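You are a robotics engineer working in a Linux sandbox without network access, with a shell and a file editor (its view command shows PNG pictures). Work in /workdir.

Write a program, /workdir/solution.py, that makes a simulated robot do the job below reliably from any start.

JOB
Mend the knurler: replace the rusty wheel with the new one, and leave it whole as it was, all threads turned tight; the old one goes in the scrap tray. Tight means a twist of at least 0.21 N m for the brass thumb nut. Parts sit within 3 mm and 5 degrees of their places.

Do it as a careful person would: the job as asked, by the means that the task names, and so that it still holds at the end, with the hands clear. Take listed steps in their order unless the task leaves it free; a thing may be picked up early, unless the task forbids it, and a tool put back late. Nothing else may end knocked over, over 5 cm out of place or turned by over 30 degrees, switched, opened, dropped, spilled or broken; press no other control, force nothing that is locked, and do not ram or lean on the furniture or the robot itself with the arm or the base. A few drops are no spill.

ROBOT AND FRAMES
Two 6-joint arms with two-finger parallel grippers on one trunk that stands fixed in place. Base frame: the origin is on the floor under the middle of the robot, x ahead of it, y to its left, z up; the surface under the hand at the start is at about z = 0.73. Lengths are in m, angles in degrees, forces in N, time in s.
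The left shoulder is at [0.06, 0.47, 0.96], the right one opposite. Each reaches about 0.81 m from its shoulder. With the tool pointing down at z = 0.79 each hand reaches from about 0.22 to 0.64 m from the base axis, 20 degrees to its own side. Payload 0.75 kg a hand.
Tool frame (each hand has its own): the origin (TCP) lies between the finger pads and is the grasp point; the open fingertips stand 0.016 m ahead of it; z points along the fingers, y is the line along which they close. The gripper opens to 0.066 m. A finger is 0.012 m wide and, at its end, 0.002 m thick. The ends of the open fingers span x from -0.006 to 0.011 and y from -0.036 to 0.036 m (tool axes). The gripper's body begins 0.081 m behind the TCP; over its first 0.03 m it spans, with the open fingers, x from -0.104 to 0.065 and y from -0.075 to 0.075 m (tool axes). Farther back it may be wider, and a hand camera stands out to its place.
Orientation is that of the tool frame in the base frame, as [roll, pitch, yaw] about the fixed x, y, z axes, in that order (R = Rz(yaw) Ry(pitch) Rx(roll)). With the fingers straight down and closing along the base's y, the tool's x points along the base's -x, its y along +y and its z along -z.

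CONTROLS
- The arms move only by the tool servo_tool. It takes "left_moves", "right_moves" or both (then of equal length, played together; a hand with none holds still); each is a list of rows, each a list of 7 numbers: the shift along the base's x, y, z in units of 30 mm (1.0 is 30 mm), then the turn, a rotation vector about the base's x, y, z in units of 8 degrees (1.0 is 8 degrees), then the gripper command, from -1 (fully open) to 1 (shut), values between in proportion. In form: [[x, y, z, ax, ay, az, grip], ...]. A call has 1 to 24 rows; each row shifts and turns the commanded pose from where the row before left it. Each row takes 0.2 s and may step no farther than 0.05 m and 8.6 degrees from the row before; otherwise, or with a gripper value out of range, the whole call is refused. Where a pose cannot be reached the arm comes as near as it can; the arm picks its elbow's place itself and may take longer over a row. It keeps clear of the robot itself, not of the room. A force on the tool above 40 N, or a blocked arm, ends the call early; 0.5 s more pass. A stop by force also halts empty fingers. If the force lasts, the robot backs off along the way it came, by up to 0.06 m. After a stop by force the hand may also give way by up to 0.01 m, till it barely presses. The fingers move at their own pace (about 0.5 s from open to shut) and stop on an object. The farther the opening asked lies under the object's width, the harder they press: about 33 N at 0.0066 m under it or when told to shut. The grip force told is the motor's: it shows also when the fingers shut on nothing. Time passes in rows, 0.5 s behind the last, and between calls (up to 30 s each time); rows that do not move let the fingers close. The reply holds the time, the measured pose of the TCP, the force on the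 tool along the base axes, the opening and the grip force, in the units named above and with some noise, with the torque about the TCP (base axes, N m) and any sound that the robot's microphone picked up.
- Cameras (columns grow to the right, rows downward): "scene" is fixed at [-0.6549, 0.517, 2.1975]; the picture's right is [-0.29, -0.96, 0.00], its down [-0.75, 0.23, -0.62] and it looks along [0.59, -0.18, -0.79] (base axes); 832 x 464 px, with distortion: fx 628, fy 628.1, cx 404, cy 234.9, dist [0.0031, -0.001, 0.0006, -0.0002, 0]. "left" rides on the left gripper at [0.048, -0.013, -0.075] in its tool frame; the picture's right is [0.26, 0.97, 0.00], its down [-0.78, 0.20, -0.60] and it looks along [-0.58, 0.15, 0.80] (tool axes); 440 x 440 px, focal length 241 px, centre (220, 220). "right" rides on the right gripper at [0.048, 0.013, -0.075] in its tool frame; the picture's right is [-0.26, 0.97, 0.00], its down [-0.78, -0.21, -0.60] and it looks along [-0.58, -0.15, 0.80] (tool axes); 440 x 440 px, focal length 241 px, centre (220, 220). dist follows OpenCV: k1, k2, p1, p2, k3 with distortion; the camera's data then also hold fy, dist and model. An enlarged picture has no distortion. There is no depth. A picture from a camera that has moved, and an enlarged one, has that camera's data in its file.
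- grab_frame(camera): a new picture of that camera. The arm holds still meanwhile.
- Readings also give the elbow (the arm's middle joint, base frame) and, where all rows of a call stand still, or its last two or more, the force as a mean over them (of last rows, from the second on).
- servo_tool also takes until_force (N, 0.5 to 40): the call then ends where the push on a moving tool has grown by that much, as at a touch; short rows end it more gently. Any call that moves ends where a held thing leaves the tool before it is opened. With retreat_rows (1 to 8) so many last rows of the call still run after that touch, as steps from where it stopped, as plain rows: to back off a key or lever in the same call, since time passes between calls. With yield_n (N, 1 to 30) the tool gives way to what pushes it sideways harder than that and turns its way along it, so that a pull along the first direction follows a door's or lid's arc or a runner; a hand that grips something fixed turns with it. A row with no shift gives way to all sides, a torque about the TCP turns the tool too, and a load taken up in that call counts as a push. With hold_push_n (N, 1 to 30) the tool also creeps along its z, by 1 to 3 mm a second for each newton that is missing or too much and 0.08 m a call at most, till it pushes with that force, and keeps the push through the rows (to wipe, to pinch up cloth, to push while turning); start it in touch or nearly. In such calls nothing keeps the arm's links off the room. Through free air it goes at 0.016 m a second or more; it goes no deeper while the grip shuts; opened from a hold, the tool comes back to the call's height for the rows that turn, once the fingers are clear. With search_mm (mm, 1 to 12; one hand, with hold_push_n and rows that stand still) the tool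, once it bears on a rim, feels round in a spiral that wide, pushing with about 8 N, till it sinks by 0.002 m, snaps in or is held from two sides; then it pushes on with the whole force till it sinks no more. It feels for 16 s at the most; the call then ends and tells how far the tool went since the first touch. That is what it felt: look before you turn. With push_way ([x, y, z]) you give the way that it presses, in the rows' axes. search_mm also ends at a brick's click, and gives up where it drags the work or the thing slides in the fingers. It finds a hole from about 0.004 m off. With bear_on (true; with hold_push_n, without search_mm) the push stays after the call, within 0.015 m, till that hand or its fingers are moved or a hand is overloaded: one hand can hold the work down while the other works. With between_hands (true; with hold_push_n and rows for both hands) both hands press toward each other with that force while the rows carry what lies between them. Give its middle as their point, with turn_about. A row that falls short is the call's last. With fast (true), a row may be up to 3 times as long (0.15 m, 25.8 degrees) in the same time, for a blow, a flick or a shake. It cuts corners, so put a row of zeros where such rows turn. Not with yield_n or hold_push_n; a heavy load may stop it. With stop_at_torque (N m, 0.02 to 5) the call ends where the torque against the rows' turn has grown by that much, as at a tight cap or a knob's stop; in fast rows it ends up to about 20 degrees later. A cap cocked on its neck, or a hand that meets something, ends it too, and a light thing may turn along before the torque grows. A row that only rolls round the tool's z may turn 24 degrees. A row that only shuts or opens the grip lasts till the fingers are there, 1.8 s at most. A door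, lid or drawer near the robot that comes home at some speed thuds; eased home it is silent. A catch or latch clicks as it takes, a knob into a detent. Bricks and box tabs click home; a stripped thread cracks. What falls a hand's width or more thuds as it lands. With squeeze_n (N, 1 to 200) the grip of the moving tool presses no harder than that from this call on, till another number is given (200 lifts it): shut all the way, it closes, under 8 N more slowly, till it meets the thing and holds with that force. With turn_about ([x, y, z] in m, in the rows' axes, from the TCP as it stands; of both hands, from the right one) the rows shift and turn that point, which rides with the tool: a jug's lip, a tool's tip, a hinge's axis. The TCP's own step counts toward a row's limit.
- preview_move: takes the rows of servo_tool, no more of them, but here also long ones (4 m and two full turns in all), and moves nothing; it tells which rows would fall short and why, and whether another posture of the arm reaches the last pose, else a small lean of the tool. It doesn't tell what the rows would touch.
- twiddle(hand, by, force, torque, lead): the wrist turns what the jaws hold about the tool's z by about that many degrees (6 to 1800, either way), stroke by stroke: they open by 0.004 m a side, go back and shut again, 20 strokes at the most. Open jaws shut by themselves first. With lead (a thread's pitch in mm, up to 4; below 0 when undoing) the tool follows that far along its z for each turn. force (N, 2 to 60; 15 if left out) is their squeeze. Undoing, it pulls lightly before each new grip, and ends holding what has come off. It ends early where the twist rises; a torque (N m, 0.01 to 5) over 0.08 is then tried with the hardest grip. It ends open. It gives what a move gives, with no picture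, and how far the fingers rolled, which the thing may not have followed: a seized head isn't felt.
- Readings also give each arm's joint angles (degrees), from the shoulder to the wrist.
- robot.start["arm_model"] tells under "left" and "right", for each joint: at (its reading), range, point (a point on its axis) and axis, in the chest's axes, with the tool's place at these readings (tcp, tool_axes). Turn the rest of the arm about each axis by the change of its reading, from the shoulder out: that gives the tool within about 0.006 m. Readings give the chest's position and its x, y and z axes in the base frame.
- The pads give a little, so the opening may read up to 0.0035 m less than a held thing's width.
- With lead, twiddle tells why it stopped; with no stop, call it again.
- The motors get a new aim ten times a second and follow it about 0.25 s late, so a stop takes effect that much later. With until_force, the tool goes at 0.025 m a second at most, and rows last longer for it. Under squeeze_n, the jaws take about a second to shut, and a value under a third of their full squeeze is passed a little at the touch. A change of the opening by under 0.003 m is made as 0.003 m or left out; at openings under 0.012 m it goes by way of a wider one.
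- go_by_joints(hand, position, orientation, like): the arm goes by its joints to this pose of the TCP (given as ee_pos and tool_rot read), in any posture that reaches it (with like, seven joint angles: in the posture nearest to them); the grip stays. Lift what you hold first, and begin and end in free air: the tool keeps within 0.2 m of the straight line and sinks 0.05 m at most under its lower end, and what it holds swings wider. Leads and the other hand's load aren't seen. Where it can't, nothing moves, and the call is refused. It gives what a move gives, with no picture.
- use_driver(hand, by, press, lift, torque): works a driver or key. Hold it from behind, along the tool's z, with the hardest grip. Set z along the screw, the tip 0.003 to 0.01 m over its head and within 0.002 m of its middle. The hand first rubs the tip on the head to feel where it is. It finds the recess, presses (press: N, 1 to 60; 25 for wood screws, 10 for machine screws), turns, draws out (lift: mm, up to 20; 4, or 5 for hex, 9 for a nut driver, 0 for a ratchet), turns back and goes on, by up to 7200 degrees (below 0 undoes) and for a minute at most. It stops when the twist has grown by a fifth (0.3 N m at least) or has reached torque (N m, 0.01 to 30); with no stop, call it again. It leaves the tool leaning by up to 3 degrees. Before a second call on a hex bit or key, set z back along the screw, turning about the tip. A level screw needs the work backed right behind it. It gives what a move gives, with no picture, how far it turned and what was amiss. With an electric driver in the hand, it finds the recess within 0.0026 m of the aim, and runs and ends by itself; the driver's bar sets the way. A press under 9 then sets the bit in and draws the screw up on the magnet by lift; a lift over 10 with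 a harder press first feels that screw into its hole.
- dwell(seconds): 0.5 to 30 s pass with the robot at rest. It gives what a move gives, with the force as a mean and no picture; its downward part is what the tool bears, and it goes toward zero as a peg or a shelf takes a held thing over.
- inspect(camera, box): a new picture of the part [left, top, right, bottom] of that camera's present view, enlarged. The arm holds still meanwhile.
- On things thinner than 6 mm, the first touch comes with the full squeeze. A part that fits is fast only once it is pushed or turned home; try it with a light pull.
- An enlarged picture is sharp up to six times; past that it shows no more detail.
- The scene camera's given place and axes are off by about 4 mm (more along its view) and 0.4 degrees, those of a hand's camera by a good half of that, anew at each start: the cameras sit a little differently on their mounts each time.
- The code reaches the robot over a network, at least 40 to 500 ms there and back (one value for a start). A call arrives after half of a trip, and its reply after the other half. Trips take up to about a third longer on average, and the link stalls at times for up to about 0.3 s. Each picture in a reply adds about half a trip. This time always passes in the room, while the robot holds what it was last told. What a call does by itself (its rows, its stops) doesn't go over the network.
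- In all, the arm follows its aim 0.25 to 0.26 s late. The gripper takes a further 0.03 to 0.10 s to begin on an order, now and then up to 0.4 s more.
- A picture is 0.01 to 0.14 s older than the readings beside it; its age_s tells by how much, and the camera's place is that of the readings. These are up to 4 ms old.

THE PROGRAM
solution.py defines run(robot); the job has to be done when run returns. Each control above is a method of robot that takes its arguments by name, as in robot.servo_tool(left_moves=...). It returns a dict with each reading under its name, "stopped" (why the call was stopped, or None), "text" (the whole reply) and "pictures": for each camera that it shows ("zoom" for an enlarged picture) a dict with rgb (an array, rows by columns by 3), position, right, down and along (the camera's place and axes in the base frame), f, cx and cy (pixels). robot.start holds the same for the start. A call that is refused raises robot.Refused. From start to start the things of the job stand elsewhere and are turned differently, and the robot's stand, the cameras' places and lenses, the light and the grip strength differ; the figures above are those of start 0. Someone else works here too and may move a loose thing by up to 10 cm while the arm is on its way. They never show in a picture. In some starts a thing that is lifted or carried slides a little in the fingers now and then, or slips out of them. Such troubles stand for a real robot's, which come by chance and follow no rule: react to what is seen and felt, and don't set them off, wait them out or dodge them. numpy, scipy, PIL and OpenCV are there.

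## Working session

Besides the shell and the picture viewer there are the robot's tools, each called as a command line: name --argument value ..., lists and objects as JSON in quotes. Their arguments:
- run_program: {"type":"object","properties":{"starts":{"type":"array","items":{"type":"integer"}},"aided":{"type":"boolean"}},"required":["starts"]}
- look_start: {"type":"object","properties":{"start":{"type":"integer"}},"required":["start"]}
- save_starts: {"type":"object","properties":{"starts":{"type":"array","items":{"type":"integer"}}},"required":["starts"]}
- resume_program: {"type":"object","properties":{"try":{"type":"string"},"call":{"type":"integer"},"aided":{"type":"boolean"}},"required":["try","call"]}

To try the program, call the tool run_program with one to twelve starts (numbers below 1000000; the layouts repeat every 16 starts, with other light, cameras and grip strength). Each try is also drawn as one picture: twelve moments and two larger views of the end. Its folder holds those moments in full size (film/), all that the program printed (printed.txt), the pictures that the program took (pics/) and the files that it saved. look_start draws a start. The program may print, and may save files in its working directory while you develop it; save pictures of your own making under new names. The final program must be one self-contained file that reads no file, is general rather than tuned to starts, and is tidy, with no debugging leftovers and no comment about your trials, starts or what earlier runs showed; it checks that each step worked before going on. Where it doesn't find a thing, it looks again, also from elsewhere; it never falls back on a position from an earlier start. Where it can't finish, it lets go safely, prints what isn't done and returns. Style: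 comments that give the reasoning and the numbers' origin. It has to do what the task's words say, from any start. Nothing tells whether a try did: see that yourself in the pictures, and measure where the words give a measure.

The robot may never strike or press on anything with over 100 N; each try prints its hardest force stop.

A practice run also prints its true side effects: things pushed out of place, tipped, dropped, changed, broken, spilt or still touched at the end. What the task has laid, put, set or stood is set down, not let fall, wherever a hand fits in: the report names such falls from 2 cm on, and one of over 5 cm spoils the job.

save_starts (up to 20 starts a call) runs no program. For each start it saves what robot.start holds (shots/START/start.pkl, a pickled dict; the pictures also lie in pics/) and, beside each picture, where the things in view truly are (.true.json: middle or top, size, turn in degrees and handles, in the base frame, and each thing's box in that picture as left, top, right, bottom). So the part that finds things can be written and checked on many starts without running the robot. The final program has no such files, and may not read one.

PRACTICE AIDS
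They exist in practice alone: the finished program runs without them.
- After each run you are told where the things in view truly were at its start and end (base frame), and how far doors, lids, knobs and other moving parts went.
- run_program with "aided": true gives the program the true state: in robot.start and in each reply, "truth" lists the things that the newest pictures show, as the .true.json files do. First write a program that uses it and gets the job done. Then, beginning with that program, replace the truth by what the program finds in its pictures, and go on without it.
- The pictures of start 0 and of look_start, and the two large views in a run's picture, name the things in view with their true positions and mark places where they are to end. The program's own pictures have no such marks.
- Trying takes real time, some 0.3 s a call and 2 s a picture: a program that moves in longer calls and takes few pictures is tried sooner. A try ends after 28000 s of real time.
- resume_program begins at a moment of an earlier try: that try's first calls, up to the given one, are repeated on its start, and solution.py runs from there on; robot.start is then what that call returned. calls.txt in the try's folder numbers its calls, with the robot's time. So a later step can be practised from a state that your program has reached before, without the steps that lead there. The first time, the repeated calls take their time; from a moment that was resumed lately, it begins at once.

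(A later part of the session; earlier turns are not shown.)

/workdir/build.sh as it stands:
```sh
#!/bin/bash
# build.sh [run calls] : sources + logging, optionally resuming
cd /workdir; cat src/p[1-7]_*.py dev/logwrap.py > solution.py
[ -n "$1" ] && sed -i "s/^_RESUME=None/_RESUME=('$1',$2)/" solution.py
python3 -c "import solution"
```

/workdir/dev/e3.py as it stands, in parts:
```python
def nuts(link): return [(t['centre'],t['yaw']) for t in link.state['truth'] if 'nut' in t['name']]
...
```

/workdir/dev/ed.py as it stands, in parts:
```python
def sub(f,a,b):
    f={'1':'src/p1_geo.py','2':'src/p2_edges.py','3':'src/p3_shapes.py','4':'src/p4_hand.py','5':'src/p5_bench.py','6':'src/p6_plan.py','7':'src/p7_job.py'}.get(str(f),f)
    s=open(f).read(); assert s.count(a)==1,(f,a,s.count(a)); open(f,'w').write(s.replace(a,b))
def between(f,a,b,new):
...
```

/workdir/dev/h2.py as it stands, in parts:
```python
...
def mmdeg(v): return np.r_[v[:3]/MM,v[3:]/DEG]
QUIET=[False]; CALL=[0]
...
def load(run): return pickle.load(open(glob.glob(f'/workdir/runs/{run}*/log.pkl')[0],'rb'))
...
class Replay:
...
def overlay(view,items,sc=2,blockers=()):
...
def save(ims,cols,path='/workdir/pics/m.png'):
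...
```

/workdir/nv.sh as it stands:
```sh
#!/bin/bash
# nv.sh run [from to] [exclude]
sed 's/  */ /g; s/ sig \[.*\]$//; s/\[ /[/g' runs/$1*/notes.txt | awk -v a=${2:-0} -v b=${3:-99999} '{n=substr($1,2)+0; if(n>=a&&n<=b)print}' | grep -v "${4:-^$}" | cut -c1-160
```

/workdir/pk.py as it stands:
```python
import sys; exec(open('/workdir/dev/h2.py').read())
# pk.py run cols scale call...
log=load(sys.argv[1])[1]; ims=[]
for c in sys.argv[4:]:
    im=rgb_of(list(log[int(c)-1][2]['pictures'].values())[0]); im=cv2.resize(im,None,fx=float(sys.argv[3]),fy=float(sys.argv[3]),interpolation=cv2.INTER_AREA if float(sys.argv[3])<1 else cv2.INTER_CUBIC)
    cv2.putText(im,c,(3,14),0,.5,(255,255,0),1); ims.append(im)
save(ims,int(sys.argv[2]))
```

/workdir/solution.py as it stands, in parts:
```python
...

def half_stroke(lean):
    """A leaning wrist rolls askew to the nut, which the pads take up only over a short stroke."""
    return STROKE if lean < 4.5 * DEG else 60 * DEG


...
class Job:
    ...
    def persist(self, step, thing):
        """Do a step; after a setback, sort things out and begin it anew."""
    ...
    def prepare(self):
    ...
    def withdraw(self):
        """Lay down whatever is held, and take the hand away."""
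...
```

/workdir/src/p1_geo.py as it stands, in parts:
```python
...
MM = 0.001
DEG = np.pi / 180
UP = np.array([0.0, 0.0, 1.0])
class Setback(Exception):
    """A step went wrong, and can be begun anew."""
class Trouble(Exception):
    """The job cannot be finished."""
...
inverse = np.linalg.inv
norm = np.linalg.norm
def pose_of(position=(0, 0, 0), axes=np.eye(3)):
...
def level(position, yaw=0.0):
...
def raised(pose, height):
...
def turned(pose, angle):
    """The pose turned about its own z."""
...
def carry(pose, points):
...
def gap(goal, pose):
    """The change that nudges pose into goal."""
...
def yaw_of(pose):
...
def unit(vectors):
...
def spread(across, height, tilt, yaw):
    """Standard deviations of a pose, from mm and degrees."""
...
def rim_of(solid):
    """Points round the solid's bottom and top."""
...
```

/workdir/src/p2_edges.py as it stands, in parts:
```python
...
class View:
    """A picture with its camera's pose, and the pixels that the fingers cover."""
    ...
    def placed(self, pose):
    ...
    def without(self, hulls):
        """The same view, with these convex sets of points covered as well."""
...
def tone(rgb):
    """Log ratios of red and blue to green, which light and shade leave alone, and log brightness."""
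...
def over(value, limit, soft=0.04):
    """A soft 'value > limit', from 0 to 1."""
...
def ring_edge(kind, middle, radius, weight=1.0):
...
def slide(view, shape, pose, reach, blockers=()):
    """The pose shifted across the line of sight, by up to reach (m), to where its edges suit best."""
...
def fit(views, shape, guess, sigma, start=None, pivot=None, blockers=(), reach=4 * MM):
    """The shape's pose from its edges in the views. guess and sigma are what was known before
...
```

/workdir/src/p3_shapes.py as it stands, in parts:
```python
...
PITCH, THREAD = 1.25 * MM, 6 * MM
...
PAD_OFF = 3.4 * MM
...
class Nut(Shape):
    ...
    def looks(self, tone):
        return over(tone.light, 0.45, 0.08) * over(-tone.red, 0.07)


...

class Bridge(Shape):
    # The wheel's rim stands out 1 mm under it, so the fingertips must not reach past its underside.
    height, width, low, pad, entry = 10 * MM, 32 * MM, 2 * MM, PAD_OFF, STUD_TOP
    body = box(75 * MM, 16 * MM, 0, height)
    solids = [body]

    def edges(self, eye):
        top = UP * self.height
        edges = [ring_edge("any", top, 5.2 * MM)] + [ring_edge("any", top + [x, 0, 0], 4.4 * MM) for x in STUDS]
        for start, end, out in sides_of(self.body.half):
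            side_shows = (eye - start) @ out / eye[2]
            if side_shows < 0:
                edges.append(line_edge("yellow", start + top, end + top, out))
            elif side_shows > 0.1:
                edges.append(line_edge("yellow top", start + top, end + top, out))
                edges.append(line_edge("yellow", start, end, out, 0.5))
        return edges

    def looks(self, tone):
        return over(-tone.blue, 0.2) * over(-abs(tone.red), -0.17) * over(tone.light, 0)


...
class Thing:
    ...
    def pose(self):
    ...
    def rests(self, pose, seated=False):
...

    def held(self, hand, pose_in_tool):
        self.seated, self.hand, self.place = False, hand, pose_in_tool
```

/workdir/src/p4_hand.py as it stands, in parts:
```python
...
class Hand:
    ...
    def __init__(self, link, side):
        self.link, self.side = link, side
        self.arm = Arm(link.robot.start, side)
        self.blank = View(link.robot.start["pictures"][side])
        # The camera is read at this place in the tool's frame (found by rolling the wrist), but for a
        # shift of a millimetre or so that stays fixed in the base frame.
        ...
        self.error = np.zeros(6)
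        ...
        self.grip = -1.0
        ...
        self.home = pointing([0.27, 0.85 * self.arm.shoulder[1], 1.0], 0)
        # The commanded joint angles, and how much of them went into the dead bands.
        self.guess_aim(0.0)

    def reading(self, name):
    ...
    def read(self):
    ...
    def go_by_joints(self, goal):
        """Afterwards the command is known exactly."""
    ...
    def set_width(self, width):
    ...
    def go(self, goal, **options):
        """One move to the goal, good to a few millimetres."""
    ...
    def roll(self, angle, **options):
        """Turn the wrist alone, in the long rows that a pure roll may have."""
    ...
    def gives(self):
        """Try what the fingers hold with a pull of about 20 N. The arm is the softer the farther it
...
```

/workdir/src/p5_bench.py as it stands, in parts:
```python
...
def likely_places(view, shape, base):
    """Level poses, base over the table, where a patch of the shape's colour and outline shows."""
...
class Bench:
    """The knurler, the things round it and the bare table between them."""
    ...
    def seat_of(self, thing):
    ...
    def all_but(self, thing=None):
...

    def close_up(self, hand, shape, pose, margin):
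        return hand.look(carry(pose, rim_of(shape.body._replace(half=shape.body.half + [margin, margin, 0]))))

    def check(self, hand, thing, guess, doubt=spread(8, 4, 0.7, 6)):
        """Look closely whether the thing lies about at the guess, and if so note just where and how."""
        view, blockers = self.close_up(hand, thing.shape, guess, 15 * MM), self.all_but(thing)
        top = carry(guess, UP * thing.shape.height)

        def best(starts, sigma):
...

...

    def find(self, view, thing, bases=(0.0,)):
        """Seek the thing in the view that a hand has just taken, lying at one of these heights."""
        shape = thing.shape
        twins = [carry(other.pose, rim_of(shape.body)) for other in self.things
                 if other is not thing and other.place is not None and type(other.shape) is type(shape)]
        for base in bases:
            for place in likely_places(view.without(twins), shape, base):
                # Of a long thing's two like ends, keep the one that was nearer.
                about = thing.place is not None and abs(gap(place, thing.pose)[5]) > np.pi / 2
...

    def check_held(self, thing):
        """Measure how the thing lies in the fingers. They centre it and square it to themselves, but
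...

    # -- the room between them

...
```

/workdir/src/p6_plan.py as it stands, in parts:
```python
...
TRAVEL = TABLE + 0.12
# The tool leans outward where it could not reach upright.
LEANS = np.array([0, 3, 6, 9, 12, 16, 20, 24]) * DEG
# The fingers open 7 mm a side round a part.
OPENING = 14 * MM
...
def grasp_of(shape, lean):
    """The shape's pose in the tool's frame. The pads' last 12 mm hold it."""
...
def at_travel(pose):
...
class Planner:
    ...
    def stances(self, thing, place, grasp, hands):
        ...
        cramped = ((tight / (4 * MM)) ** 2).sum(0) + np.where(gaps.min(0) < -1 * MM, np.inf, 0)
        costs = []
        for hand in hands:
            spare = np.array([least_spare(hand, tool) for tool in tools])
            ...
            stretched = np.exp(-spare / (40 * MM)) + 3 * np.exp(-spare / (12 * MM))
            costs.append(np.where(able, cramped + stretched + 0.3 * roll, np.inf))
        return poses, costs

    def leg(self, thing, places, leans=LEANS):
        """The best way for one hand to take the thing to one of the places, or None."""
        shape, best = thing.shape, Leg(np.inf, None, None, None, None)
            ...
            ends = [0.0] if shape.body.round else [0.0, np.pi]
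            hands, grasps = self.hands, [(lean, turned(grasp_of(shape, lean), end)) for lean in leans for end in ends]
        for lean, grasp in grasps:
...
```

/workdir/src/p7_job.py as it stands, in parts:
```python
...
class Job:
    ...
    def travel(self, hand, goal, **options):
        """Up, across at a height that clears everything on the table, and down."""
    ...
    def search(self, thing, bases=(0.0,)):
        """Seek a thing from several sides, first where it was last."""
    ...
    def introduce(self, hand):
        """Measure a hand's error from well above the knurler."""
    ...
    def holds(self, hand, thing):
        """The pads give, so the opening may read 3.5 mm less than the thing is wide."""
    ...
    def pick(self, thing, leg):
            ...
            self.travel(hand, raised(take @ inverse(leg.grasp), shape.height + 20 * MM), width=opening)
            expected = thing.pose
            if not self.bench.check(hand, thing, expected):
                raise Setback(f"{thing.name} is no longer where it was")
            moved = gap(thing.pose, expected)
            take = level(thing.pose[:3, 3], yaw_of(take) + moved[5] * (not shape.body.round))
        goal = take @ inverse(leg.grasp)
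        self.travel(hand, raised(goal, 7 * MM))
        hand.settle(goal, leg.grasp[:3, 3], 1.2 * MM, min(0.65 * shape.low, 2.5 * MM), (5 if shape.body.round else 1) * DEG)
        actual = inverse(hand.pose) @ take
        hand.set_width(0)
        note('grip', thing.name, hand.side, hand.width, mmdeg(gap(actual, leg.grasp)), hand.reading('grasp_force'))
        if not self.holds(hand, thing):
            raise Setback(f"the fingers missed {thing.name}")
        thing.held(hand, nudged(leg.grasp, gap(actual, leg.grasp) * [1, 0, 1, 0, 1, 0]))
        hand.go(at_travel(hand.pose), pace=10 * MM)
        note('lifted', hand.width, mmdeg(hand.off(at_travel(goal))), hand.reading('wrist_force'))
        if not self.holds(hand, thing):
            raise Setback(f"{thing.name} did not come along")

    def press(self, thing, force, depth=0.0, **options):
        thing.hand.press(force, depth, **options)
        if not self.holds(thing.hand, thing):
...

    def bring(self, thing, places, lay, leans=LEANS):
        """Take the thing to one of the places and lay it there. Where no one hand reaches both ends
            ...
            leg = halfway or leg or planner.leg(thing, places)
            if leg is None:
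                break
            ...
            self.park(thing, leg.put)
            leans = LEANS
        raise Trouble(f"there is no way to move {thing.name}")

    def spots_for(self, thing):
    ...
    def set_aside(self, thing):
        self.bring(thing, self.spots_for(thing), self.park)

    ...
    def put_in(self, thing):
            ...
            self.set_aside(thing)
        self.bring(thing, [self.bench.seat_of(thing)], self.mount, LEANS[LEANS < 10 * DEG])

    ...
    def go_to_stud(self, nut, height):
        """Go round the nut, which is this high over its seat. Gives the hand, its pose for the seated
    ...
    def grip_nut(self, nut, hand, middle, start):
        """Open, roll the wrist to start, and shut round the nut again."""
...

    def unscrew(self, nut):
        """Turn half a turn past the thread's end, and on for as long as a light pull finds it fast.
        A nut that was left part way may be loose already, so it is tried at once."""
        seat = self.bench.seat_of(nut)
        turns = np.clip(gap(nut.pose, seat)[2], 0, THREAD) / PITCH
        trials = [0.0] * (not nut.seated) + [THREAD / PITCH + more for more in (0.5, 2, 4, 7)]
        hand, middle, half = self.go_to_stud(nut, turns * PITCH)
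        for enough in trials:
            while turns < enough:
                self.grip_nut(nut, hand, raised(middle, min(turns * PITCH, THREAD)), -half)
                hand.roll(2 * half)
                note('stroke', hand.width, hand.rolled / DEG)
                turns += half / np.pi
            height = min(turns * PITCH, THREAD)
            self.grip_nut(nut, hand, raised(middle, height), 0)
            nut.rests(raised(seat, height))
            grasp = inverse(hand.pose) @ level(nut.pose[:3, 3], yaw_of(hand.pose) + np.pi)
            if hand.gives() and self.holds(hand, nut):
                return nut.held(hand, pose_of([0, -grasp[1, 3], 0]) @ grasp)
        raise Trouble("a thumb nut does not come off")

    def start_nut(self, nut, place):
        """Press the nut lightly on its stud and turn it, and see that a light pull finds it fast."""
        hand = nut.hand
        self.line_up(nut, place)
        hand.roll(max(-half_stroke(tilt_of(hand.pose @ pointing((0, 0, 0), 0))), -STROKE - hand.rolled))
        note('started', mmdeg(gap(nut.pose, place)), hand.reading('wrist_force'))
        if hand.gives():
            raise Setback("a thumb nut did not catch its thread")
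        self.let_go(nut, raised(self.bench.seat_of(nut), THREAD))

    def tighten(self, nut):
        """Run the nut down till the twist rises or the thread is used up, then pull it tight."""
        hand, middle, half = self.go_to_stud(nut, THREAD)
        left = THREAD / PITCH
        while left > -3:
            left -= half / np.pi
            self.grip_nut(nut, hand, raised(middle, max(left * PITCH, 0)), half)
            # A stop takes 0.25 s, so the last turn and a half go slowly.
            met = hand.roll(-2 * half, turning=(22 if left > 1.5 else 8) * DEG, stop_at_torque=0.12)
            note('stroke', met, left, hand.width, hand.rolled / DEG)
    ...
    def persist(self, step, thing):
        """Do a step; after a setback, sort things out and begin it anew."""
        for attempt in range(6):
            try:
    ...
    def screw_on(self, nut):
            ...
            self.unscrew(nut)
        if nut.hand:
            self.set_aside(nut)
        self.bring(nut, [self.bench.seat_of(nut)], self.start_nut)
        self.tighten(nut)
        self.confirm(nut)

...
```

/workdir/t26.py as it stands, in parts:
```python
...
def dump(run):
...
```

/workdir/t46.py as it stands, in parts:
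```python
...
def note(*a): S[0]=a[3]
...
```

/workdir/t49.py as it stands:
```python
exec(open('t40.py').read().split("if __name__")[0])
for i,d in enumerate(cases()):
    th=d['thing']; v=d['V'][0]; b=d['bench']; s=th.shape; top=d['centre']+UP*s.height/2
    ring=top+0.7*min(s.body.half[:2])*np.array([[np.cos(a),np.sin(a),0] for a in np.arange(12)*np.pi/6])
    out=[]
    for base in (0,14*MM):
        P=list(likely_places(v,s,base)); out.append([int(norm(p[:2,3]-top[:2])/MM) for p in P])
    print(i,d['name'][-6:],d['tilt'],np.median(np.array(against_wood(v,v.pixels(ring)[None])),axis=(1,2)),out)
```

```bash
cd /workdir && cat > /tmp/e4.py <<'EOF'
exec(open('dev/ed.py').read())
# shapes
sub(3,'''        return over(tone.light, 0.45, 0.08) * over(-tone.red, 0.07)''','''        # Its face mirrors the lamps, or else shows as dull brass.
        return over(-tone.red, 0.07) * np.maximum(over(tone.light, 0.45, 0.08), over(-tone.blue, -0.02))''')
sub(3,'''    def held(self, hand, pose_in_tool):
        self.seated, self.hand, self.place = False, hand, pose_in_tool
''','''    def held(self, hand, pose_in_tool):
        self.seated, self.hand, self.place = False, hand, pose_in_tool

    def gripped(self, hand):
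        """The fingers have shut on it where it was. They centre it and square it to themselves."""
        actual = inverse(hand.pose) @ self.pose
        across, axis = np.array([0, np.copysign(1, actual[1, 1]), 0]), unit(actual[:3, 2] * [1, 0, 1])
        self.held(hand, pose_of(actual[:3, 3] * [1, 0, 1], np.column_stack([np.cross(across, axis), across, axis])))
''')
# bench
sub(5,'''        view, blockers = self.close_up(hand, thing.shape, guess, 15 * MM), self.all_but(thing)
        top = carry(guess, UP * thing.shape.height)
''','''        view = self.close_up(hand, thing.shape, guess, 15 * MM).without(self.twins_of(thing))
        top, blockers = carry(guess, UP * thing.shape.height), self.all_but(thing)
''')
sub(5,'''    def close_up(self, hand, shape, pose, margin):''','''    def twins_of(self, thing):
        """The outlines of the things that could be mistaken for it."""
        return [carry(other.pose, rim_of(other.shape.body)) for other in self.things
                if other is not thing and other.place is not None and other.shape.body is thing.shape.body]

    def close_up(self, hand, shape, pose, margin):''')
between(5,'''        shape = thing.shape
        twins =''','''                # Of a long thing''','''        for base in bases:
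            for place in likely_places(view.without(self.twins_of(thing)), thing.shape, base):
''')
between(5,'    def check_held(self','    # -- the room','''    def in_tool(self, hand, shape, guess, doubt, margin):
        """Fit a shape that lies before the fingers, in the tool's frame: the hand's error has no part in that."""
        view = self.close_up(hand, shape, hand.pose @ guess, margin).placed(hand.camera)
        return fit([view], shape, guess, doubt, slide(view, shape, guess, margin), carry(guess, UP * 12 * MM), reach=2 * MM)

    def check_held(self, thing):
        """Measure how the thing lies in the fingers: it can slide along the pads and swivel between them."""
        doubt = np.r_[np.array([3, 0.4, 2]) * MM, np.array([0.5, 3, 0.5]) * DEG]
        found = self.in_tool(thing.hand, thing.shape, thing.place, doubt, 6 * MM)
        note('held', thing.name, found.share, found.count, mmdeg(gap(found.pose, thing.place)), 'sig', mmdeg(found.sigma), 'at', found.pose[:3, 3] / MM)
        if found.share > 0.3:
            thing.held(thing.hand, found.pose)

''')
# plan
sub(6,'''# The tool leans outward where it could not reach upright.
LEANS = np.array([0, 3, 6, 9, 12, 16, 20, 24]) * DEG''','''# The tool leans outward where it could not reach upright; past 40 degrees its camera would touch the table.
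LEANS = np.array([0, 3, 6, 9, 12, 16, 20, 24, 30, 35, 40]) * DEG''')
sub(6,'''        costs = []
        for hand in hands:''','''        # A thing that leans is best taken by the two sides that are equally high.
        askew = np.array([abs(tool[:3, 1] @ place[:3, 2]) for tool in tools]) / (5 * DEG)
        costs = []
        for hand in hands:''')
sub(6,'cramped + stretched + 0.3 * roll','cramped + askew + stretched + 0.3 * roll')
sub(6,'''    def leg(self, thing, places, leans=LEANS):
        """The best way for one hand to take the thing to one of the places, or None."""''','''    def leg(self, thing, places, steepest=np.inf):
        """The best way for one hand, leaning no more than this, to take the thing to one of the places, or None."""''')
sub(6,'''            hands, grasps = self.hands, [(lean, turned(grasp_of(shape, lean), end)) for lean in leans for end in ends]''','''            hands = self.hands
            grasps = [(lean, turned(grasp_of(shape, lean), end)) for lean in LEANS[LEANS <= steepest] for end in ends]''')
# job
between(7,'''            expected = thing.pose
            if not self.bench.check(hand, thing, expected):''','''        goal = take @ inverse(leg.grasp)''','''            expected = thing.pose
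            if not self.bench.check(hand, thing, expected) or thing.shape is not shape:
                raise Setback(f"{thing.name} no longer lies as it did")
            # It is taken about its middle as if it lay level, which keeps the fingertips off the table.
            half, turn_since = UP * shape.height / 2, gap(thing.pose, expected)[5]
            take = level(carry(thing.pose, half) - half, yaw_of(take) + turn_since * (not shape.body.round))
''')
between(7,'''        actual = inverse(hand.pose) @ take
''','''        hand.go(at_travel(hand.pose), pace=10''','''        hand.set_width(0)
        if not self.holds(hand, thing):
            note('grip', thing.name, hand.side, hand.width)
            raise Setback(f"the fingers missed {thing.name}")
        if shape.body.round:
            thing.rests(turned(thing.pose, yaw_of(take) - yaw_of(thing.pose)))
        thing.gripped(hand)
        note('grip', thing.name, hand.side, hand.width, mmdeg(gap(thing.place, leg.grasp)), hand.reading('grasp_force'))
''')
sub(7,'''            raise Setback(f"{thing.name} did not come along")
''','''            raise Setback(f"{thing.name} did not come along")
        if norm(gap(thing.place, leg.grasp)[3:]) > 8 * DEG:
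            raise Setback(f"{thing.name} sits askew in the fingers")
''')
between(7,'    def bring(self','            if leg is None:','''    def bring(self, thing, places, lay, steepest=24 * DEG):
        """Take the thing to one of the places and lay it there. Where no one hand reaches both ends
        without leaning more than this, it is first put where both hands reach."""
        planner, moved = self.planner, False
        for _ in range(5):
            leg = planner.leg(thing, places, steepest) or (planner.leg(thing, places) if moved else None)
            halfway = None if leg else planner.leg(thing, planner.spots(thing, self.hands))
            leg = halfway or leg or planner.leg(thing, places)
''')
sub(7,'            leans = LEANS\n','            moved = True\n')
sub(7,'self.bring(thing, self.spots_for(thing), self.park)','self.bring(thing, self.spots_for(thing), self.park, np.inf)')
sub(7,'self.mount, LEANS[LEANS < 10 * DEG])','self.mount, 9 * DEG)')
sub(7,'self.bring(nut, [self.bench.seat_of(nut)], self.start_nut)','self.bring(nut, [self.bench.seat_of(nut)], self.start_nut, 9 * DEG)')
between(7,'    def unscrew(self','    def start_nut','''    def unscrew(self, nut):
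        """Turn till a light pull finds the nut free. It is tried after each stroke that may have ended
        the thread, since a free nut could fall off its stud if the fingers opened for another."""
        seat = self.bench.seat_of(nut)
        fast_till = THREAD - PITCH / 4 if nut.seated else 0
        risen = np.clip(gap(nut.pose, seat)[2], 0, THREAD)
        hand, middle, half = self.go_to_stud(nut, risen)
        while risen < 2.5 * THREAD:
            self.grip_nut(nut, hand, raised(middle, min(risen, THREAD)), -half)
            nut.rests(level(seat[:3, 3] + UP * min(risen, THREAD), yaw_of(hand.pose) + np.pi))
            nut.gripped(hand)
            hand.roll(2 * half)
            note('stroke', hand.width, hand.rolled / DEG)
            risen += PITCH * half / np.pi
            if risen > fast_till and hand.gives() and self.holds(hand, nut):
                return
        nut.rests(seat)
        raise Trouble("a thumb nut does not come off")

    def hand_over(self, nut, _place):
        """Pass an upturned nut to the other hand, fingertips to fingertips, which turns it over."""
        giver, upright = nut.hand, nut.forms[0]
        taker, = (hand for hand in self.hands if hand is not giver)
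        grasp = pose_of([PAD_OFF, 0, 0]) @ grasp_of(upright, 0)
        self.travel(giver, giver.home)
        taker.set_width(nut.shape.width + 2 * OPENING)
        try:
            taker.go_by_joints(taker.meeting @ pose_of([0, 0, -0.1]))
            giver.go_by_joints(giver.meeting @ grasp_of(nut.shape, 0) @ inverse(nut.place))
            # Neither hand's error is known in this posture, so the taker goes by what it sees of the nut.
            seen = pose_of(carry(nut.pose, UP * upright.height), (taker.pose @ grasp)[:3, :3])
            for short in (25 * MM, 0, 0, 0, 0, 0):
                found = self.bench.in_tool(taker, upright, inverse(taker.pose) @ seen, spread(8, 8, 4, 1), (10 * MM + short))
                note('meet', short, found.share, found.count, mmdeg(gap(found.pose, inverse(taker.pose) @ seen)), 'miss', mmdeg(gap(found.pose, grasp)), 'sig', mmdeg(found.sigma))
                if found.share < 0.4 or not self.holds(giver, nut):
                    raise Setback("the hands did not find each other")
                if abs(gap(found.pose, grasp)[:3]).max() < 2.5 * MM:
                    break
                seen = taker.pose @ found.pose
                taker.go(seen @ inverse(grasp) @ pose_of([0, 0, -short]), pace=8 * MM)
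            taker.set_width(0)
            note('passed', taker.width, giver.width)
            if not self.holds(taker, nut):
                taker.set_width(nut.shape.width + 2 * OPENING)
                raise Setback("the other hand missed a thumb nut")
            nut.shape, self.hand = upright, taker
            nut.held(taker, found.pose)
            giver.set_width(nut.shape.width + OPENING)
        finally:
            for hand in (giver, taker):
                hand.go(hand.pose @ pose_of([0, 0, -50 * MM]), pace=10 * MM)
            for hand in (giver, taker):
                hand.go_by_joints(hand.home)

    def turn_over(self, nut):
        for hand in self.hands:
            if not hand.fixed:
                self.introduce(hand)
        spots = self.planner.spots(nut, self.hands)
        self.bring(nut, spots, self.hand_over, 9 * DEG)
        self.bring(nut, spots, self.park)

''')
sub(7,'''        if nut.hand:
            self.set_aside(nut)
        self.bring(nut, [self''','''        if nut.hand:
            self.set_aside(nut)
        if nut.shape is not nut.forms[0]:
            self.turn_over(nut)
        self.bring(nut, [self''')
sub(7,'for attempt in range(6):','for attempt in range(8):')
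sub(4,'''        # The commanded joint angles, and how''','''        # The hands meet high over the middle, facing each other; both rolled alike, their fingers cross.
        facing = np.array([0, -np.sign(self.arm.shoulder[1]), 0])
        self.meeting = turned(pose_of([0.33, 0, 1.05], np.column_stack([UP, np.cross(facing, UP), facing])), 45 * DEG)
        # The commanded joint angles, and how''')
EOF
python3 /tmp/e4.py && ./build.sh && python3 t49.py | grep nut | cut -c1-100 | head -12
```

```text
4 mb nut 180 [-0.22  0.17 -0.23] [[104, 349, 354], [94, 327, 332]]
5 mb nut 180 [-0.21  0.05  1.02] [[97, 0, 166], [91, 6, 162]]
6 mb nut 144 [-0.11 -0.11 -0.06] [[127, 106, 2], [119, 102, 259]]
8 mb nut 180 [-0.2  -0.    0.86] [[91, 1, 316], [87, 3, 295]]
12 mb nut 180 [-0.14 -0.02  0.43] [[7, 82, 95], [10, 71, 86]]
13 mb nut 180 [-0.18  0.06  0.62] [[7, 213, 73], [11, 63, 75]]
14 mb nut 180 [-0.19 -0.04  0.91] [[3, 185, 465], [7, 174, 304]]
15 mb nut 180 [-0.1  -0.   -0.07] [[9, 214, 61], [10, 200, 54]]
16 mb nut 180 [-0.11 -0.1   0.87] [[1, 221, 66], [5, 208, 403]]
17 mb nut 180 [-0.12 -0.1   0.87] [[1, 216, 177], [5, 202, 166]]
18 mb nut 180 [-0.19 -0.08  0.98] [[171, 3, 243], [162, 1, 223]]
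19 mb nut 180 [-0.16 -0.09  0.96] [[0, 192, 553], [5, 182, 553]]
```

```bash
cd /workdir && cat > /tmp/e5.py <<'EOF'
exec(open('dev/ed.py').read())
s=open('src/p3_shapes.py').read(); i=s.index('\n    def gripped('); open('src/p3_shapes.py','w').write(s[:i])
sub(6,'def half_stroke(lean):','''def squared(actual, grasp):
    """A thing's pose in the tool once the fingers have shut on it: they centre it and square it to themselves."""
    across, axis = grasp[:3, 1], unit(actual[:3, 2] * [1, 0, 1])
    return pose_of(actual[:3, 3] * [1, 0, 1], np.column_stack([np.cross(across, axis), across, axis]))


def half_stroke(lean):''')
sub(7,'''        if shape.body.round:
            thing.rests(turned(thing.pose, yaw_of(take) - yaw_of(thing.pose)))
        thing.gripped(hand)
''','''        thing.held(hand, squared(inverse(hand.pose) @ thing.pose, leg.grasp))
''')
sub(7,'''            self.grip_nut(nut, hand, raised(middle, min(risen, THREAD)), -half)
            nut.rests(level(seat[:3, 3] + UP * min(risen, THREAD), yaw_of(hand.pose) + np.pi))
            nut.gripped(hand)
''','''            nut.rests(raised(seat, min(risen, THREAD)))
            self.grip_nut(nut, hand, raised(middle, min(risen, THREAD)), -half)
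            grasp = squared(inverse(hand.pose) @ nut.pose, grasp_of(nut.shape, 0))
''')
sub(7,'''                return
        nut.rests(seat)
''','''                return nut.held(hand, grasp)
''')
EOF
python3 /tmp/e5.py && tail -5 src/p3_shapes.py && cat > dev/flip.py <<'EOF'

# ---- experiment: turn a nut over and back
def run(robot):
    job=Job(robot); b=job.bench
    try:
        job.prepare(); nut=b.nuts[0]
        job.persist(job.take_off,nut)
        nut.forms.reverse()
        job.persist(job.turn_over,nut)
        nut.forms.reverse(); nut.shape=nut.forms[0]; note('REVERSED')
        job.persist(job.screw_on,nut)
    except (Setback,Trouble,robot.Refused) as e:
        note('GAVE UP',e); print(e)
    job.withdraw()
EOF
cat src/p[1-7]_*.py dev/flip.py dev/logwrap.py > solution.py && python3 -c "import solution" && rm -rf old/src_030 && cp -r src old/src_030
```

```text
    def rests(self, pose, seated=False):
        self.seated, self.hand, self.place = seated, None, pose

    def held(self, hand, pose_in_tool):
        self.seated, self.hand, self.place = False, hand, pose_in_tool
```

run_program --starts '[74,80]' --aided true

```text
start 74: the program ran to its end; ended at 277 s after 159 calls; force stops 0; side effects: none; picture: runs/030_start74/film.png
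truly, at the start (base frame, m): new wheel middle [0.361, 0.036, 0.741], turned 169.0 degrees; yellow bridge middle [0.477, 0.085, 0.786], turned -90.0 degrees; brass thumb nut middle [0.477, 0.143, 0.799], turned -90.0 degrees; brass thumb nut middle [0.477, 0.027, 0.799], turned -90.0 degrees; rusty wheel middle [0.477, 0.085, 0.769], turned -90.0 degrees; scrap tray top [0.515, -0.063, 0.734], turned 107.0 degrees; scrap tray middle [0.515, -0.063, 0.745], turned -73.0 degrees; stirrers middle [0.362, 0.39, 0.738], turned -6.0 degrees; black lids middle [0.487, 0.39, 0.738], turned -90.0 degrees; sample box right front ear middle [0.356, 0.48, 0.731], turned to -0.0 degrees (shut 90.0, open 0.0); sample box right side middle [0.458, 0.48, 0.731], turned to 0.0 degrees (shut 90.0, open 0.0); red plug middle [0.545, -0.358, 0.737], turned 180.0 degrees; sample box right back ear middle [0.558, 0.48, 0.731], turned to 0.0 degrees (shut 90.0, open 0.0)
truly, at the end (base frame, m): new wheel middle [0.361, 0.036, 0.741], turned 169.0 degrees; yellow bridge middle [0.477, 0.085, 0.786], turned -90.0 degrees; brass thumb nut middle [0.326, 0.302, 0.738], turned -137.0 degrees; brass thumb nut middle [0.477, 0.027, 0.799], turned -90.0 degrees; rusty wheel middle [0.477, 0.085, 0.769], turned -90.0 degrees; scrap tray top [0.515, -0.063, 0.734], turned 107.0 degrees; stirrers middle [0.362, 0.39, 0.738], turned -6.0 degrees; sample box right front ear middle [0.356, 0.48, 0.731], turned to -0.0 degrees (shut 90.0, open 0.0); sample box right side middle [0.458, 0.48, 0.731], turned to 0.0 degrees (shut 90.0, open 0.0); sample box inner wall middle [0.305, 0.6, 0.731], turned to 0.0 degrees (shut 90.0, open 0.0); black lids middle [0.487, 0.39, 0.738], turned -90.0 degrees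; sample box wall top middle [0.331, 0.6, 0.731], turned to -0.0 degrees (shut 90.0, open 0.0); sample box front wall middle [0.358, 0.6, 0.731], turned to -0.0 degrees (shut 90.0, open 0.0); blue plug middle [0.505, -0.394, 0.737], turned 180.0 degrees; red plug middle [0.545, -0.358, 0.737], turned 180.0 degrees; sample box middle [0.458, 0.6, 0.731], turned -90.0 degrees
truly, parts that move: sample box right front ear turns from 90 (shut) to 0 (open) degrees: -0 at the start, -0 to -0 on the way, -0 at the end; sample box right side turns from 90 (shut) to 0 (open) degrees: 0 at the start, 0 to 0 on the way, 0 at the end; sample box right back ear turns from 90 (shut) to 0 (open) degrees: 0 at the start, 0 to 0 on the way, 0 at the end; sample box inner wall turns from 90 (shut) to 0 (open) degrees: 0 at the start, 0 to 0 on the way, 0 at the end; sample box wall top turns from 90 (shut) to 0 (open) degrees: -0 at the start, -0 to -0 on the way, -0 at the end; sample box front wall turns from 90 (shut) to 0 (open) degrees: -0 at the start, -0 to -0 on the way, -0 at the end; sample box right lid wing turns from 90 (shut) to 0 (open) degrees: 0 at the start, 0 to 0 on the way, 0 at the end; sample box left front ear turns from 90 (shut) to 0 (open) degrees: -0 at the start, -0 to -0 on the way, -0 at the end
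Trying again: the hands did not find each other
Trying again: the hands did not find each other
Trying again: the hands did not find each other
Trying again: the hands did not find each other
Trying again: the hands did not find each other
Trying again: the hands did not find each other
Trying again: the hands did not find each other
Trying again: the hands did not find each other
too much went wrong with a thumb nut

start 80: the program ran to its end; ended at 268 s after 148 calls; force stops 0; side effects: none; picture: runs/030_start80/film.png
truly, at the start (base frame, m): new wheel middle [0.239, 0.137, 0.741], turned -37.0 degrees; yellow bridge middle [0.277, 0.256, 0.786], turned -45.0 degrees; brass thumb nut middle [0.236, 0.297, 0.799], turned -45.0 degrees; brass thumb nut middle [0.318, 0.215, 0.799], turned -45.0 degrees; rusty wheel middle [0.277, 0.256, 0.769], turned -45.0 degrees; scrap tray top [0.386, 0.087, 0.734], turned 129.0 degrees; scrap tray middle [0.386, 0.087, 0.745], turned -51.0 degrees; leaflet middle [0.439, 0.491, 0.863], turned -55.0 degrees; red plug middle [0.639, -0.009, 0.737], turned -135.0 degrees; blue plug middle [0.636, -0.063, 0.737], turned -135.0 degrees; black plug middle [0.692, -0.006, 0.737], turned -135.0 degrees; yellow plug middle [0.695, 0.048, 0.737], turned -135.0 degrees
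truly, at the end (base frame, m): new wheel middle [0.239, 0.137, 0.741], turned -37.0 degrees; yellow bridge middle [0.277, 0.256, 0.786], turned -45.0 degrees; brass thumb nut middle [0.273, 0.468, 0.738], turned -44.0 degrees; brass thumb nut middle [0.318, 0.215, 0.799], turned -45.0 degrees; rusty wheel middle [0.277, 0.256, 0.769], turned -45.0 degrees; scrap tray top [0.386, 0.087, 0.734], turned 129.0 degrees; leaflet middle [0.439, 0.491, 0.863], turned -55.0 degrees; sample box right lid wing middle [0.118, 0.669, 0.731], turned to 0.0 degrees (shut 90.0, open 0.0); scrap tray middle [0.386, 0.087, 0.745], turned -51.0 degrees
truly, parts that move: sample box right lid wing turns from 90 (shut) to 0 (open) degrees: 0 at the start, 0 to 0 on the way, 0 at the end; sample box lid turns from 90 (shut) to 0 (open) degrees: 0 at the start, 0 to 0 on the way, 0 at the end; sample box back wall turns from 90 (shut) to 0 (open) degrees: -0 at the start, -0 to -0 on the way, -0 at the end; sample box lid flap turns from 90 (shut) to 0 (open) degrees: 0 at the start, 0 to 0 on the way, 0 at the end
Trying again: the hands did not find each other
Trying again: the hands did not find each other
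Trying again: the hands did not find each other
Trying again: the hands did not find each other
Trying again: the hands did not find each other
Trying again: the hands did not find each other
Trying again: the hands did not find each other
Trying again: the hands did not find each other
too much went wrong with a thumb nut
```

```bash
cd /workdir && ./nv.sh 030_start74 40 100 'regrip\|regain'; grep -a "meet" runs/030_start80/notes.txt | cut -c1-150 | head -3; a=$(grep -a meet runs/030_start74/notes.txt | head -2 | sed 's/\].*//; s/\[//' | tr '\n' ' '); python3 pk.py 030_start74 2 1 $a; cp pics/m.png pics/m1.png;  a=$(grep -a meet runs/030_start80/notes.txt | head -2 | sed 's/\].*//; s/\[//' | tr '\n' ' '); python3 pk.py 030_start80 2 1 $a; python3 -c "
from PIL import Image; import numpy as np
Image.fromarray(np.hstack([np.array(Image.open('pics/m1.png'))[:,:440],np.array(Image.open('pics/m.png'))])).save('pics/m.png')"
```

```text
[41] stroke 0.0281 160.2
[44] stroke 0.0289 160
[48] stroke 0.0289 162.6
[49] pull 12.57 0.9231 [5.8, -3.8, -2.5] 0.0289
[49] leg a thumb nut left 0.04381 lean 0.2459 True take None put [-148.16 -25.23 0. ] -30
[53] held a thumb nut 0.702 50 [1.13 -0.19 -0.33 -0.01 -1.09 -0. ]
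[55] press 4 {} None [-2.1, 1.9, 6.0] 0.0289
[55] down a thumb nut [-1.8 0.08 0.32 -0.31 -0.08 -0.35]
[58] leg a thumb nut left 0.1179 lean 0 True take -30 put [1.44 -145.73 0. ] -60
[60] check a thumb nut Nut 0.9213 72 [0.73 -0.53 -1.51 -0.01 0.01 -0. ]
[64] grip a thumb nut left 0.0285 [0.18 -0. -0.09 0. 0.01 0. ] 32.6
[65] lifted 0.0285 [0.3 -1.01 0.19 -0.5 -0.18 0.07] [0.3, -0.1, -4.5]
[70] meet 0.025 0.3128 25 [-15.71 11.45 4.09 -1.36 -1.26 0. ] miss [-16.31 10.33 84.32 -1.36 -1.26 0. ]
[74] SETBACK the hands did not find each other
[74] leg a thumb nut left 0.07692 lean 0.005012 True take None put [1.44 -145.73 0. ] -60
[79] meet 0.025 0.2721 22 [-15.07 10.87 3.1 0.61 0.28 0. ] miss [-13.92 10.5 83.5 0.61 0.28 0. ]
[83] SETBACK the hands did not find each other
[83] leg a thumb nut left 0.07692 lean 0.005012 True take None put [1.44 -145.73 0. ] -60
[88] meet 0.025 0.201 20 [-13.72 11.69 1.3 -0.5 0.57 0. ] miss [-14.17 12.09 81.55 -0.5 0.57 0. ]
[92] SETBACK the hands did not find each other
[92] leg a thumb nut left 0.07692 lean 0.005012 True take None put [1.44 -145.73 0. ] -60
[97] meet 0.025 0.4561 40 [-11.65 12.45 -9.61 2.02 0.77 0. ] miss [-12.06 12.3 69.93 2.02 0.77 0. ]
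[99] meet 0 0.6282 50 [-1.25 -0.73 2.34 2.55 0.65 -0. ] miss [1.61 -5.21 26.3 2.52 1.05 -1.09]
[71] meet 0.025 0.2544 21 [-9.31 -8.41 -1.59  1.91  3.29 -0.  ] miss [-14.36  -7.33  77.64   1.91   3.29  -0.  ] sig [1.6  0.46 3.68 2.12 2.42 1.  ]
[80] meet 0.025 0.3116 25 [-10.02 -11.21   0.02  -1.18   1.76   0.  ] miss [ -9.8  -11.47  80.39  -1.18   1.76   0.  ] sig [0.92 0.33 2.48 2.06 2.23 1
[89] meet 0.025 0.204 18 [ -8.49 -10.33  -4.02  -2.09   1.44   0.  ] miss [-10.34  -9.42  76.59  -2.09   1.44   0.  ] sig [1.26 0.44 3.15 2.43 2.3  1.
```

View /workdir/pics/m.png

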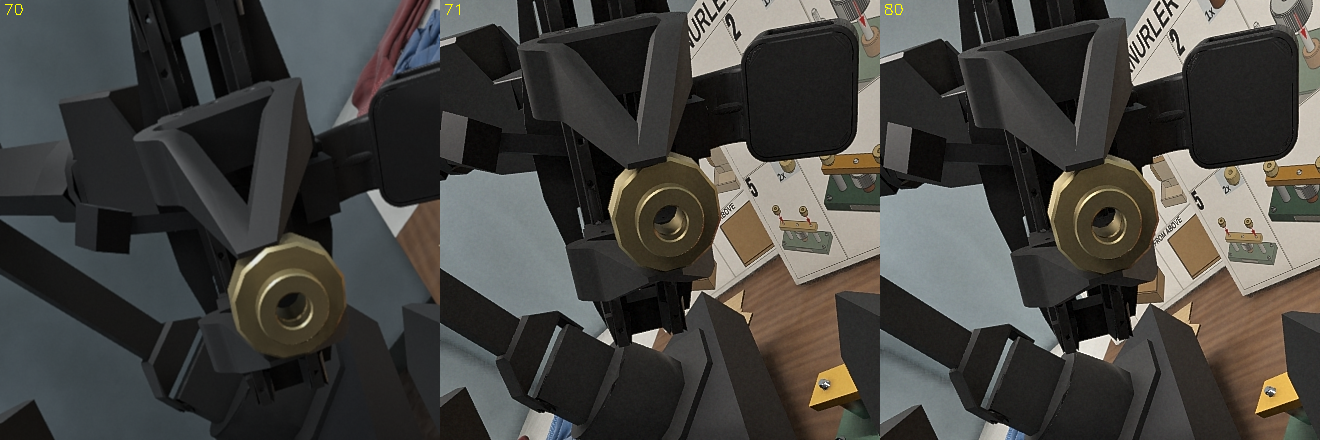

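```bash
cd /workdir && cat > /tmp/e6.py <<'EOF'
exec(open('dev/ed.py').read())
sub(3,'class Bridge(Shape):','''class OfferedNut(Nut):
    """A nut that is held out sideways mirrors no lamp, so it is known by its outline alone."""
    solids, true_to = (), 0.25 * MM

    def edges(self, eye):
        # On the camera's side the outline is the rear edge of the 10 mm rim, elsewhere its front edge.
        ring = ring_edge("yellow", UP * (self.rim - 0.7 * MM), 14.8 * MM)
        return [ring._replace(points=ring.points - np.outer(ring.out @ eye > 15 * MM, 8.6 * MM * UP))]


class Bridge(Shape):''')
sub(7,'found = self.bench.in_tool(taker, upright, inverse','found = self.bench.in_tool(taker, OfferedNut(), inverse')
sub('dev/flip.py','''        nut.forms.reverse()
''','''        nut.forms.reverse(); OfferedNut.rim=10*MM
''')
sub('dev/flip.py',"nut.shape=nut.forms[0];","nut.shape=nut.forms[0]; OfferedNut.rim=16*MM;")
EOF
python3 /tmp/e6.py; cat > t51.py <<'EOF'
import os; os.environ['SRC']='old/src_030'
exec(open('dev/h2.py').read())
exec(re.search(r'class OfferedNut.*?(?=class Bridge)',open('src/p3_shapes.py').read(),re.S).group(0)); OfferedNut.rim=10*MM
ims=[]
def in_tool(self, hand, shape, guess, doubt, margin):
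    view = self.close_up(hand, shape, hand.pose @ guess, margin).placed(hand.camera)
    f=fit([view], shape, guess, doubt, slide(view, shape, guess, margin), carry(guess, UP * 12 * MM), reach=2 * MM)
    if doubt[0]>5*MM:
        s=OfferedNut(); g=fit([view], s, guess, doubt, slide(view, s, guess, margin), carry(guess, UP * 12 * MM), reach=2 * MM)
        print(CALL[0],'%.2f %.2f'%(f.share,g.share),mmdeg(gap(f.pose,guess)),mmdeg(gap(g.pose,guess)),mmdeg(g.sigma)); ims.append(cv2.resize(overlay(view,[(s,g.pose)],1),(330,330)))
    return f
Bench.in_tool=in_tool
for run in ('030_start74','030_start80'):
    job=Job(Replay(run)); b=job.bench; QUIET[0]=True
    try:
        job.prepare(); nut=b.nuts[0]; job.persist(job.take_off,nut); nut.forms.reverse(); job.persist(job.turn_over,nut)
    except (End,Trouble) as e: print(e)
save(ims[2:6]+ims[-4:],4)
EOF
python3 t51.py | grep -v Trying;  ./nv.sh 030_start74 97 110 'regrip\|regain'
```

```text
70 0.31 0.03 [-15.71  11.45   4.09  -1.36  -1.26   0.  ] [-12.75  13.4   -5.96  -0.47  -0.37  -0.  ] [2.99 0.81 7.47 3.99 3.99 1.  ]
79 0.27 0.01 [-15.07  10.87   3.1    0.61   0.28   0.  ] [-8.01 13.53 -3.77 -0.38 -0.19  0.  ] [4.92 1.36 7.69 4.   4.   1.  ]
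88 0.20 0.02 [-13.72  11.69   1.3   -0.5    0.57   0.  ] [-12.59  12.76  -5.96  -0.45  -0.4    0.  ] [3.02 0.85 7.48 3.99 3.99 1.  ]
97 0.46 0.03 [-11.65  12.45  -9.61   2.02   0.77   0.  ] [-12.61  12.57  -5.76  -0.47  -0.33  -0.  ] [2.99 0.83 7.47 3.99 3.99 1.  ]
99 0.63 0.03 [-1.25 -0.73  2.34  2.55  0.65 -0.  ] [-0.77 -1.38 -0.26  0.37  0.02 -0.  ] [3.29 0.88 7.41 3.83 3.99 1.  ]
101 0.36 0.06 [-0.4  -1.16  6.61  0.83 -3.56 -0.  ] [-1.12 -1.64  3.29 -0.6   0.02 -0.  ] [3.56 0.75 4.46 3.85 3.99 1.  ]
110 0.31 0.01 [-12.18  10.97  -1.86   1.04   1.12  -0.  ] [-12.82  11.7   -5.66  -0.44  -0.34  -0.  ] [3.29 0.88 7.51 4.   3.99 1.  ]
119 0.25 0.02 [-13.86  10.16   1.6    0.08   1.51   0.  ] [-12.54  11.46  -5.68  -0.44  -0.35   0.  ] [3.16 0.8  7.48 3.99 3.99 1.  ]
128 0.48 0.01 [-10.24  11.38 -12.93   0.34  -0.6    0.  ] [-12.2   11.23  -5.42  -0.41  -0.34   0.  ] [3.26 0.79 7.51 4.   3.99 1.  ]
130 0.44 0.05 [-2.77 -0.71  4.96  4.59 -1.95  0.  ] [-0.43 -0.63 -0.24  0.01 -0.02 -0.  ] [3.43 0.7  7.34 4.   3.99 1.  ]
132 0.36 0.07 [ 0.98 -0.44  5.73  1.44 -1.01 -0.  ] [ 1.01 -0.58  1.86 -0.19  0.02  0.  ] [4.36 1.11 5.16 3.91 3.99 1.  ]
141 0.41 0.02 [-11.19  10.42  -5.25   1.3    0.08  -0.  ] [-13.02  10.91  -5.66  -0.46  -0.3    0.  ] [3.11 0.75 7.49 3.99 3.99 1.  ]
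143 0.62 0.05 [-1.64 -0.98 -1.93  2.54  0.77 -0.  ] [-2.35 -1.53 -0.9   0.63 -0.09 -0.  ] [3.32 0.65 7.33 3.61 3.99 1.  ]
145 0.37 0.03 [ 0.25 -0.67  6.15  1.99 -2.81 -0.  ] [ 0.32 -1.18  0.23  0.02  0.03  0.  ] [4.25 0.82 7.   3.99 3.99 1.  ]
too much went wrong with a thumb nut
71 0.25 0.04 [-9.31 -8.41 -1.59  1.91  3.29 -0.  ] [7.1  0.58 2.33 0.4  0.1  0.  ] [2.27 0.67 7.7  3.84 3.99 1.  ]
80 0.31 0.03 [-10.02 -11.21   0.02  -1.18   1.76   0.  ] [7.87 0.74 1.98 0.09 0.19 0.  ] [2.42 0.56 7.77 4.   4.   1.  ]
89 0.20 0.03 [ -8.49 -10.33  -4.02  -2.09   1.44   0.  ] [ 7.61  0.37  2.2   0.39  0.1  -0.  ] [2.15 0.53 7.72 3.71 3.97 1.  ]
98 0.19 0.02 [-8.79 -7.19 -6.87  3.82 -0.92 -0.  ] [ 6.54  0.13  1.6  -0.14  0.17  0.  ] [2.33 0.58 7.8  3.89 3.99 1.  ]
107 0.22 0.02 [-9.05 -7.04 -5.99  4.17 -0.22 -0.  ] [6.67 0.4  1.75 0.11 0.14 0.  ] [2.33 0.59 7.76 3.61 3.98 1.  ]
116 0.23 0.01 [-11.1  -10.74  -0.24  -2.41   0.02   0.  ] [ 5.6   0.33  1.24 -0.27  0.21  0.  ] [2.75 0.6  7.82 3.69 3.99 1.  ]
125 0.25 0.07 [ -7.38  -6.86 -10.41   3.74   0.43  -0.  ] [ 8.09 -0.07  2.41  0.37  0.25 -0.  ] [2.28 0.63 7.7  3.53 3.99 1.  ]
134 0.22 0.04 [-10.15  -8.34  -3.56   4.13   2.02   0.  ] [ 7.97 -0.93  2.16  0.77  0.09  0.  ] [2.22 0.56 7.74 3.62 3.99 1.  ]
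too much went wrong with a thumb nut
[97] meet 0.025 0.4561 40 [-11.65 12.45 -9.61 2.02 0.77 0. ] miss [-12.06 12.3 69.93 2.02 0.77 0. ]
[99] meet 0 0.6282 50 [-1.25 -0.73 2.34 2.55 0.65 -0. ] miss [1.61 -5.21 26.3 2.52 1.05 -1.09]
[101] meet 0 0.3607 29 [-0.4 -1.16 6.61 0.83 -3.56 -0. ] miss [0.36 -0.91 7.53 0.92 -3.72 -0.1 ]
[105] SETBACK the hands did not find each other
[105] leg a thumb nut left 0.07692 lean 0.005012 True take None put [1.44 -145.73 0. ] -60
[110] meet 0.025 0.306 24 [-12.18 10.97 -1.86 1.04 1.12 -0. ] miss [-11.31 11.45 78.15 1.04 1.12 -0. ]
```

View /workdir/pics/m.png

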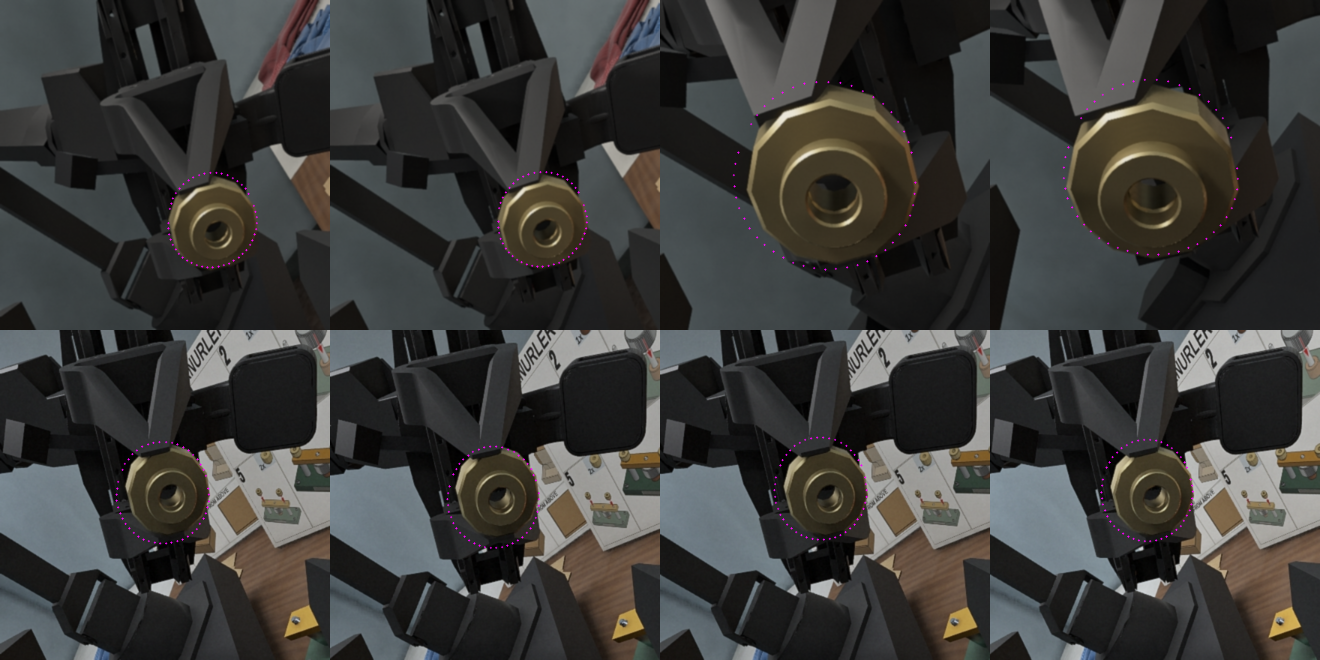

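```bash
cd /workdir && sed -i 's/^        s=OfferedNut(); g=/        VV.append((view,guess,doubt,margin)); s=OfferedNut(); g=/; s/^ims=\[\]/ims=[]; VV=[]/' t51.py && cat >> t51.py <<'EOF'
pickle.dump([({k:x for k,x in v.__dict__.items() if k in ('rgb','focal','centre','size','pose','covered')},g,d,m) for v,g,d,m in VV],open('dev/meet.pkl','wb'))
EOF
python3 t51.py >/dev/null; cat > t52.py <<'EOF'
exec(open('dev/h2.py').read())
L=[]
for d,g,doubt,m in pickle.load(open('dev/meet.pkl','rb')):
    v=View.__new__(View); v.__dict__.update(d); L.append((v,g,doubt,m))
if __name__=='__main__' and len(sys.argv)>1:
  for k,(x0,y) in ((4,(100,250)),(14,(160,215))):
    v=L[k][0]; print(np.array(tone(v.rgb[y,x0:x0+32:2])))
EOF
python3 t52.py x
```

```text
[[ 0.03  0.05  0.05  0.05  0.05  0.05  0.04  0.08  0.1   0.1   0.1   0.1   0.12  0.12  0.11  0.12]
 [-0.09 -0.09 -0.06 -0.06 -0.05 -0.07 -0.09 -0.22 -0.28 -0.3  -0.31 -0.32 -0.37 -0.34 -0.35 -0.36]
 [ 3.34  3.33  3.33  3.34  3.34  3.32  3.34  3.34  4.35  4.71  4.69  4.5   4.05  4.02  4.03  4.02]]
[[-0.   -0.02  0.06  0.08  0.12  0.04  0.06  0.08  0.09  0.1   0.11  0.11  0.11  0.11  0.12  0.12]
 [-0.11 -0.15 -0.04  0.05 -0.25 -0.16 -0.24 -0.3  -0.4  -0.35 -0.33 -0.34 -0.35 -0.34 -0.33 -0.33]
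 [ 2.89  2.92  2.21  2.03  2.42  4.74  4.79  4.53  4.1   3.99  3.97  3.91  3.95  3.96  3.97  3.97]]
```

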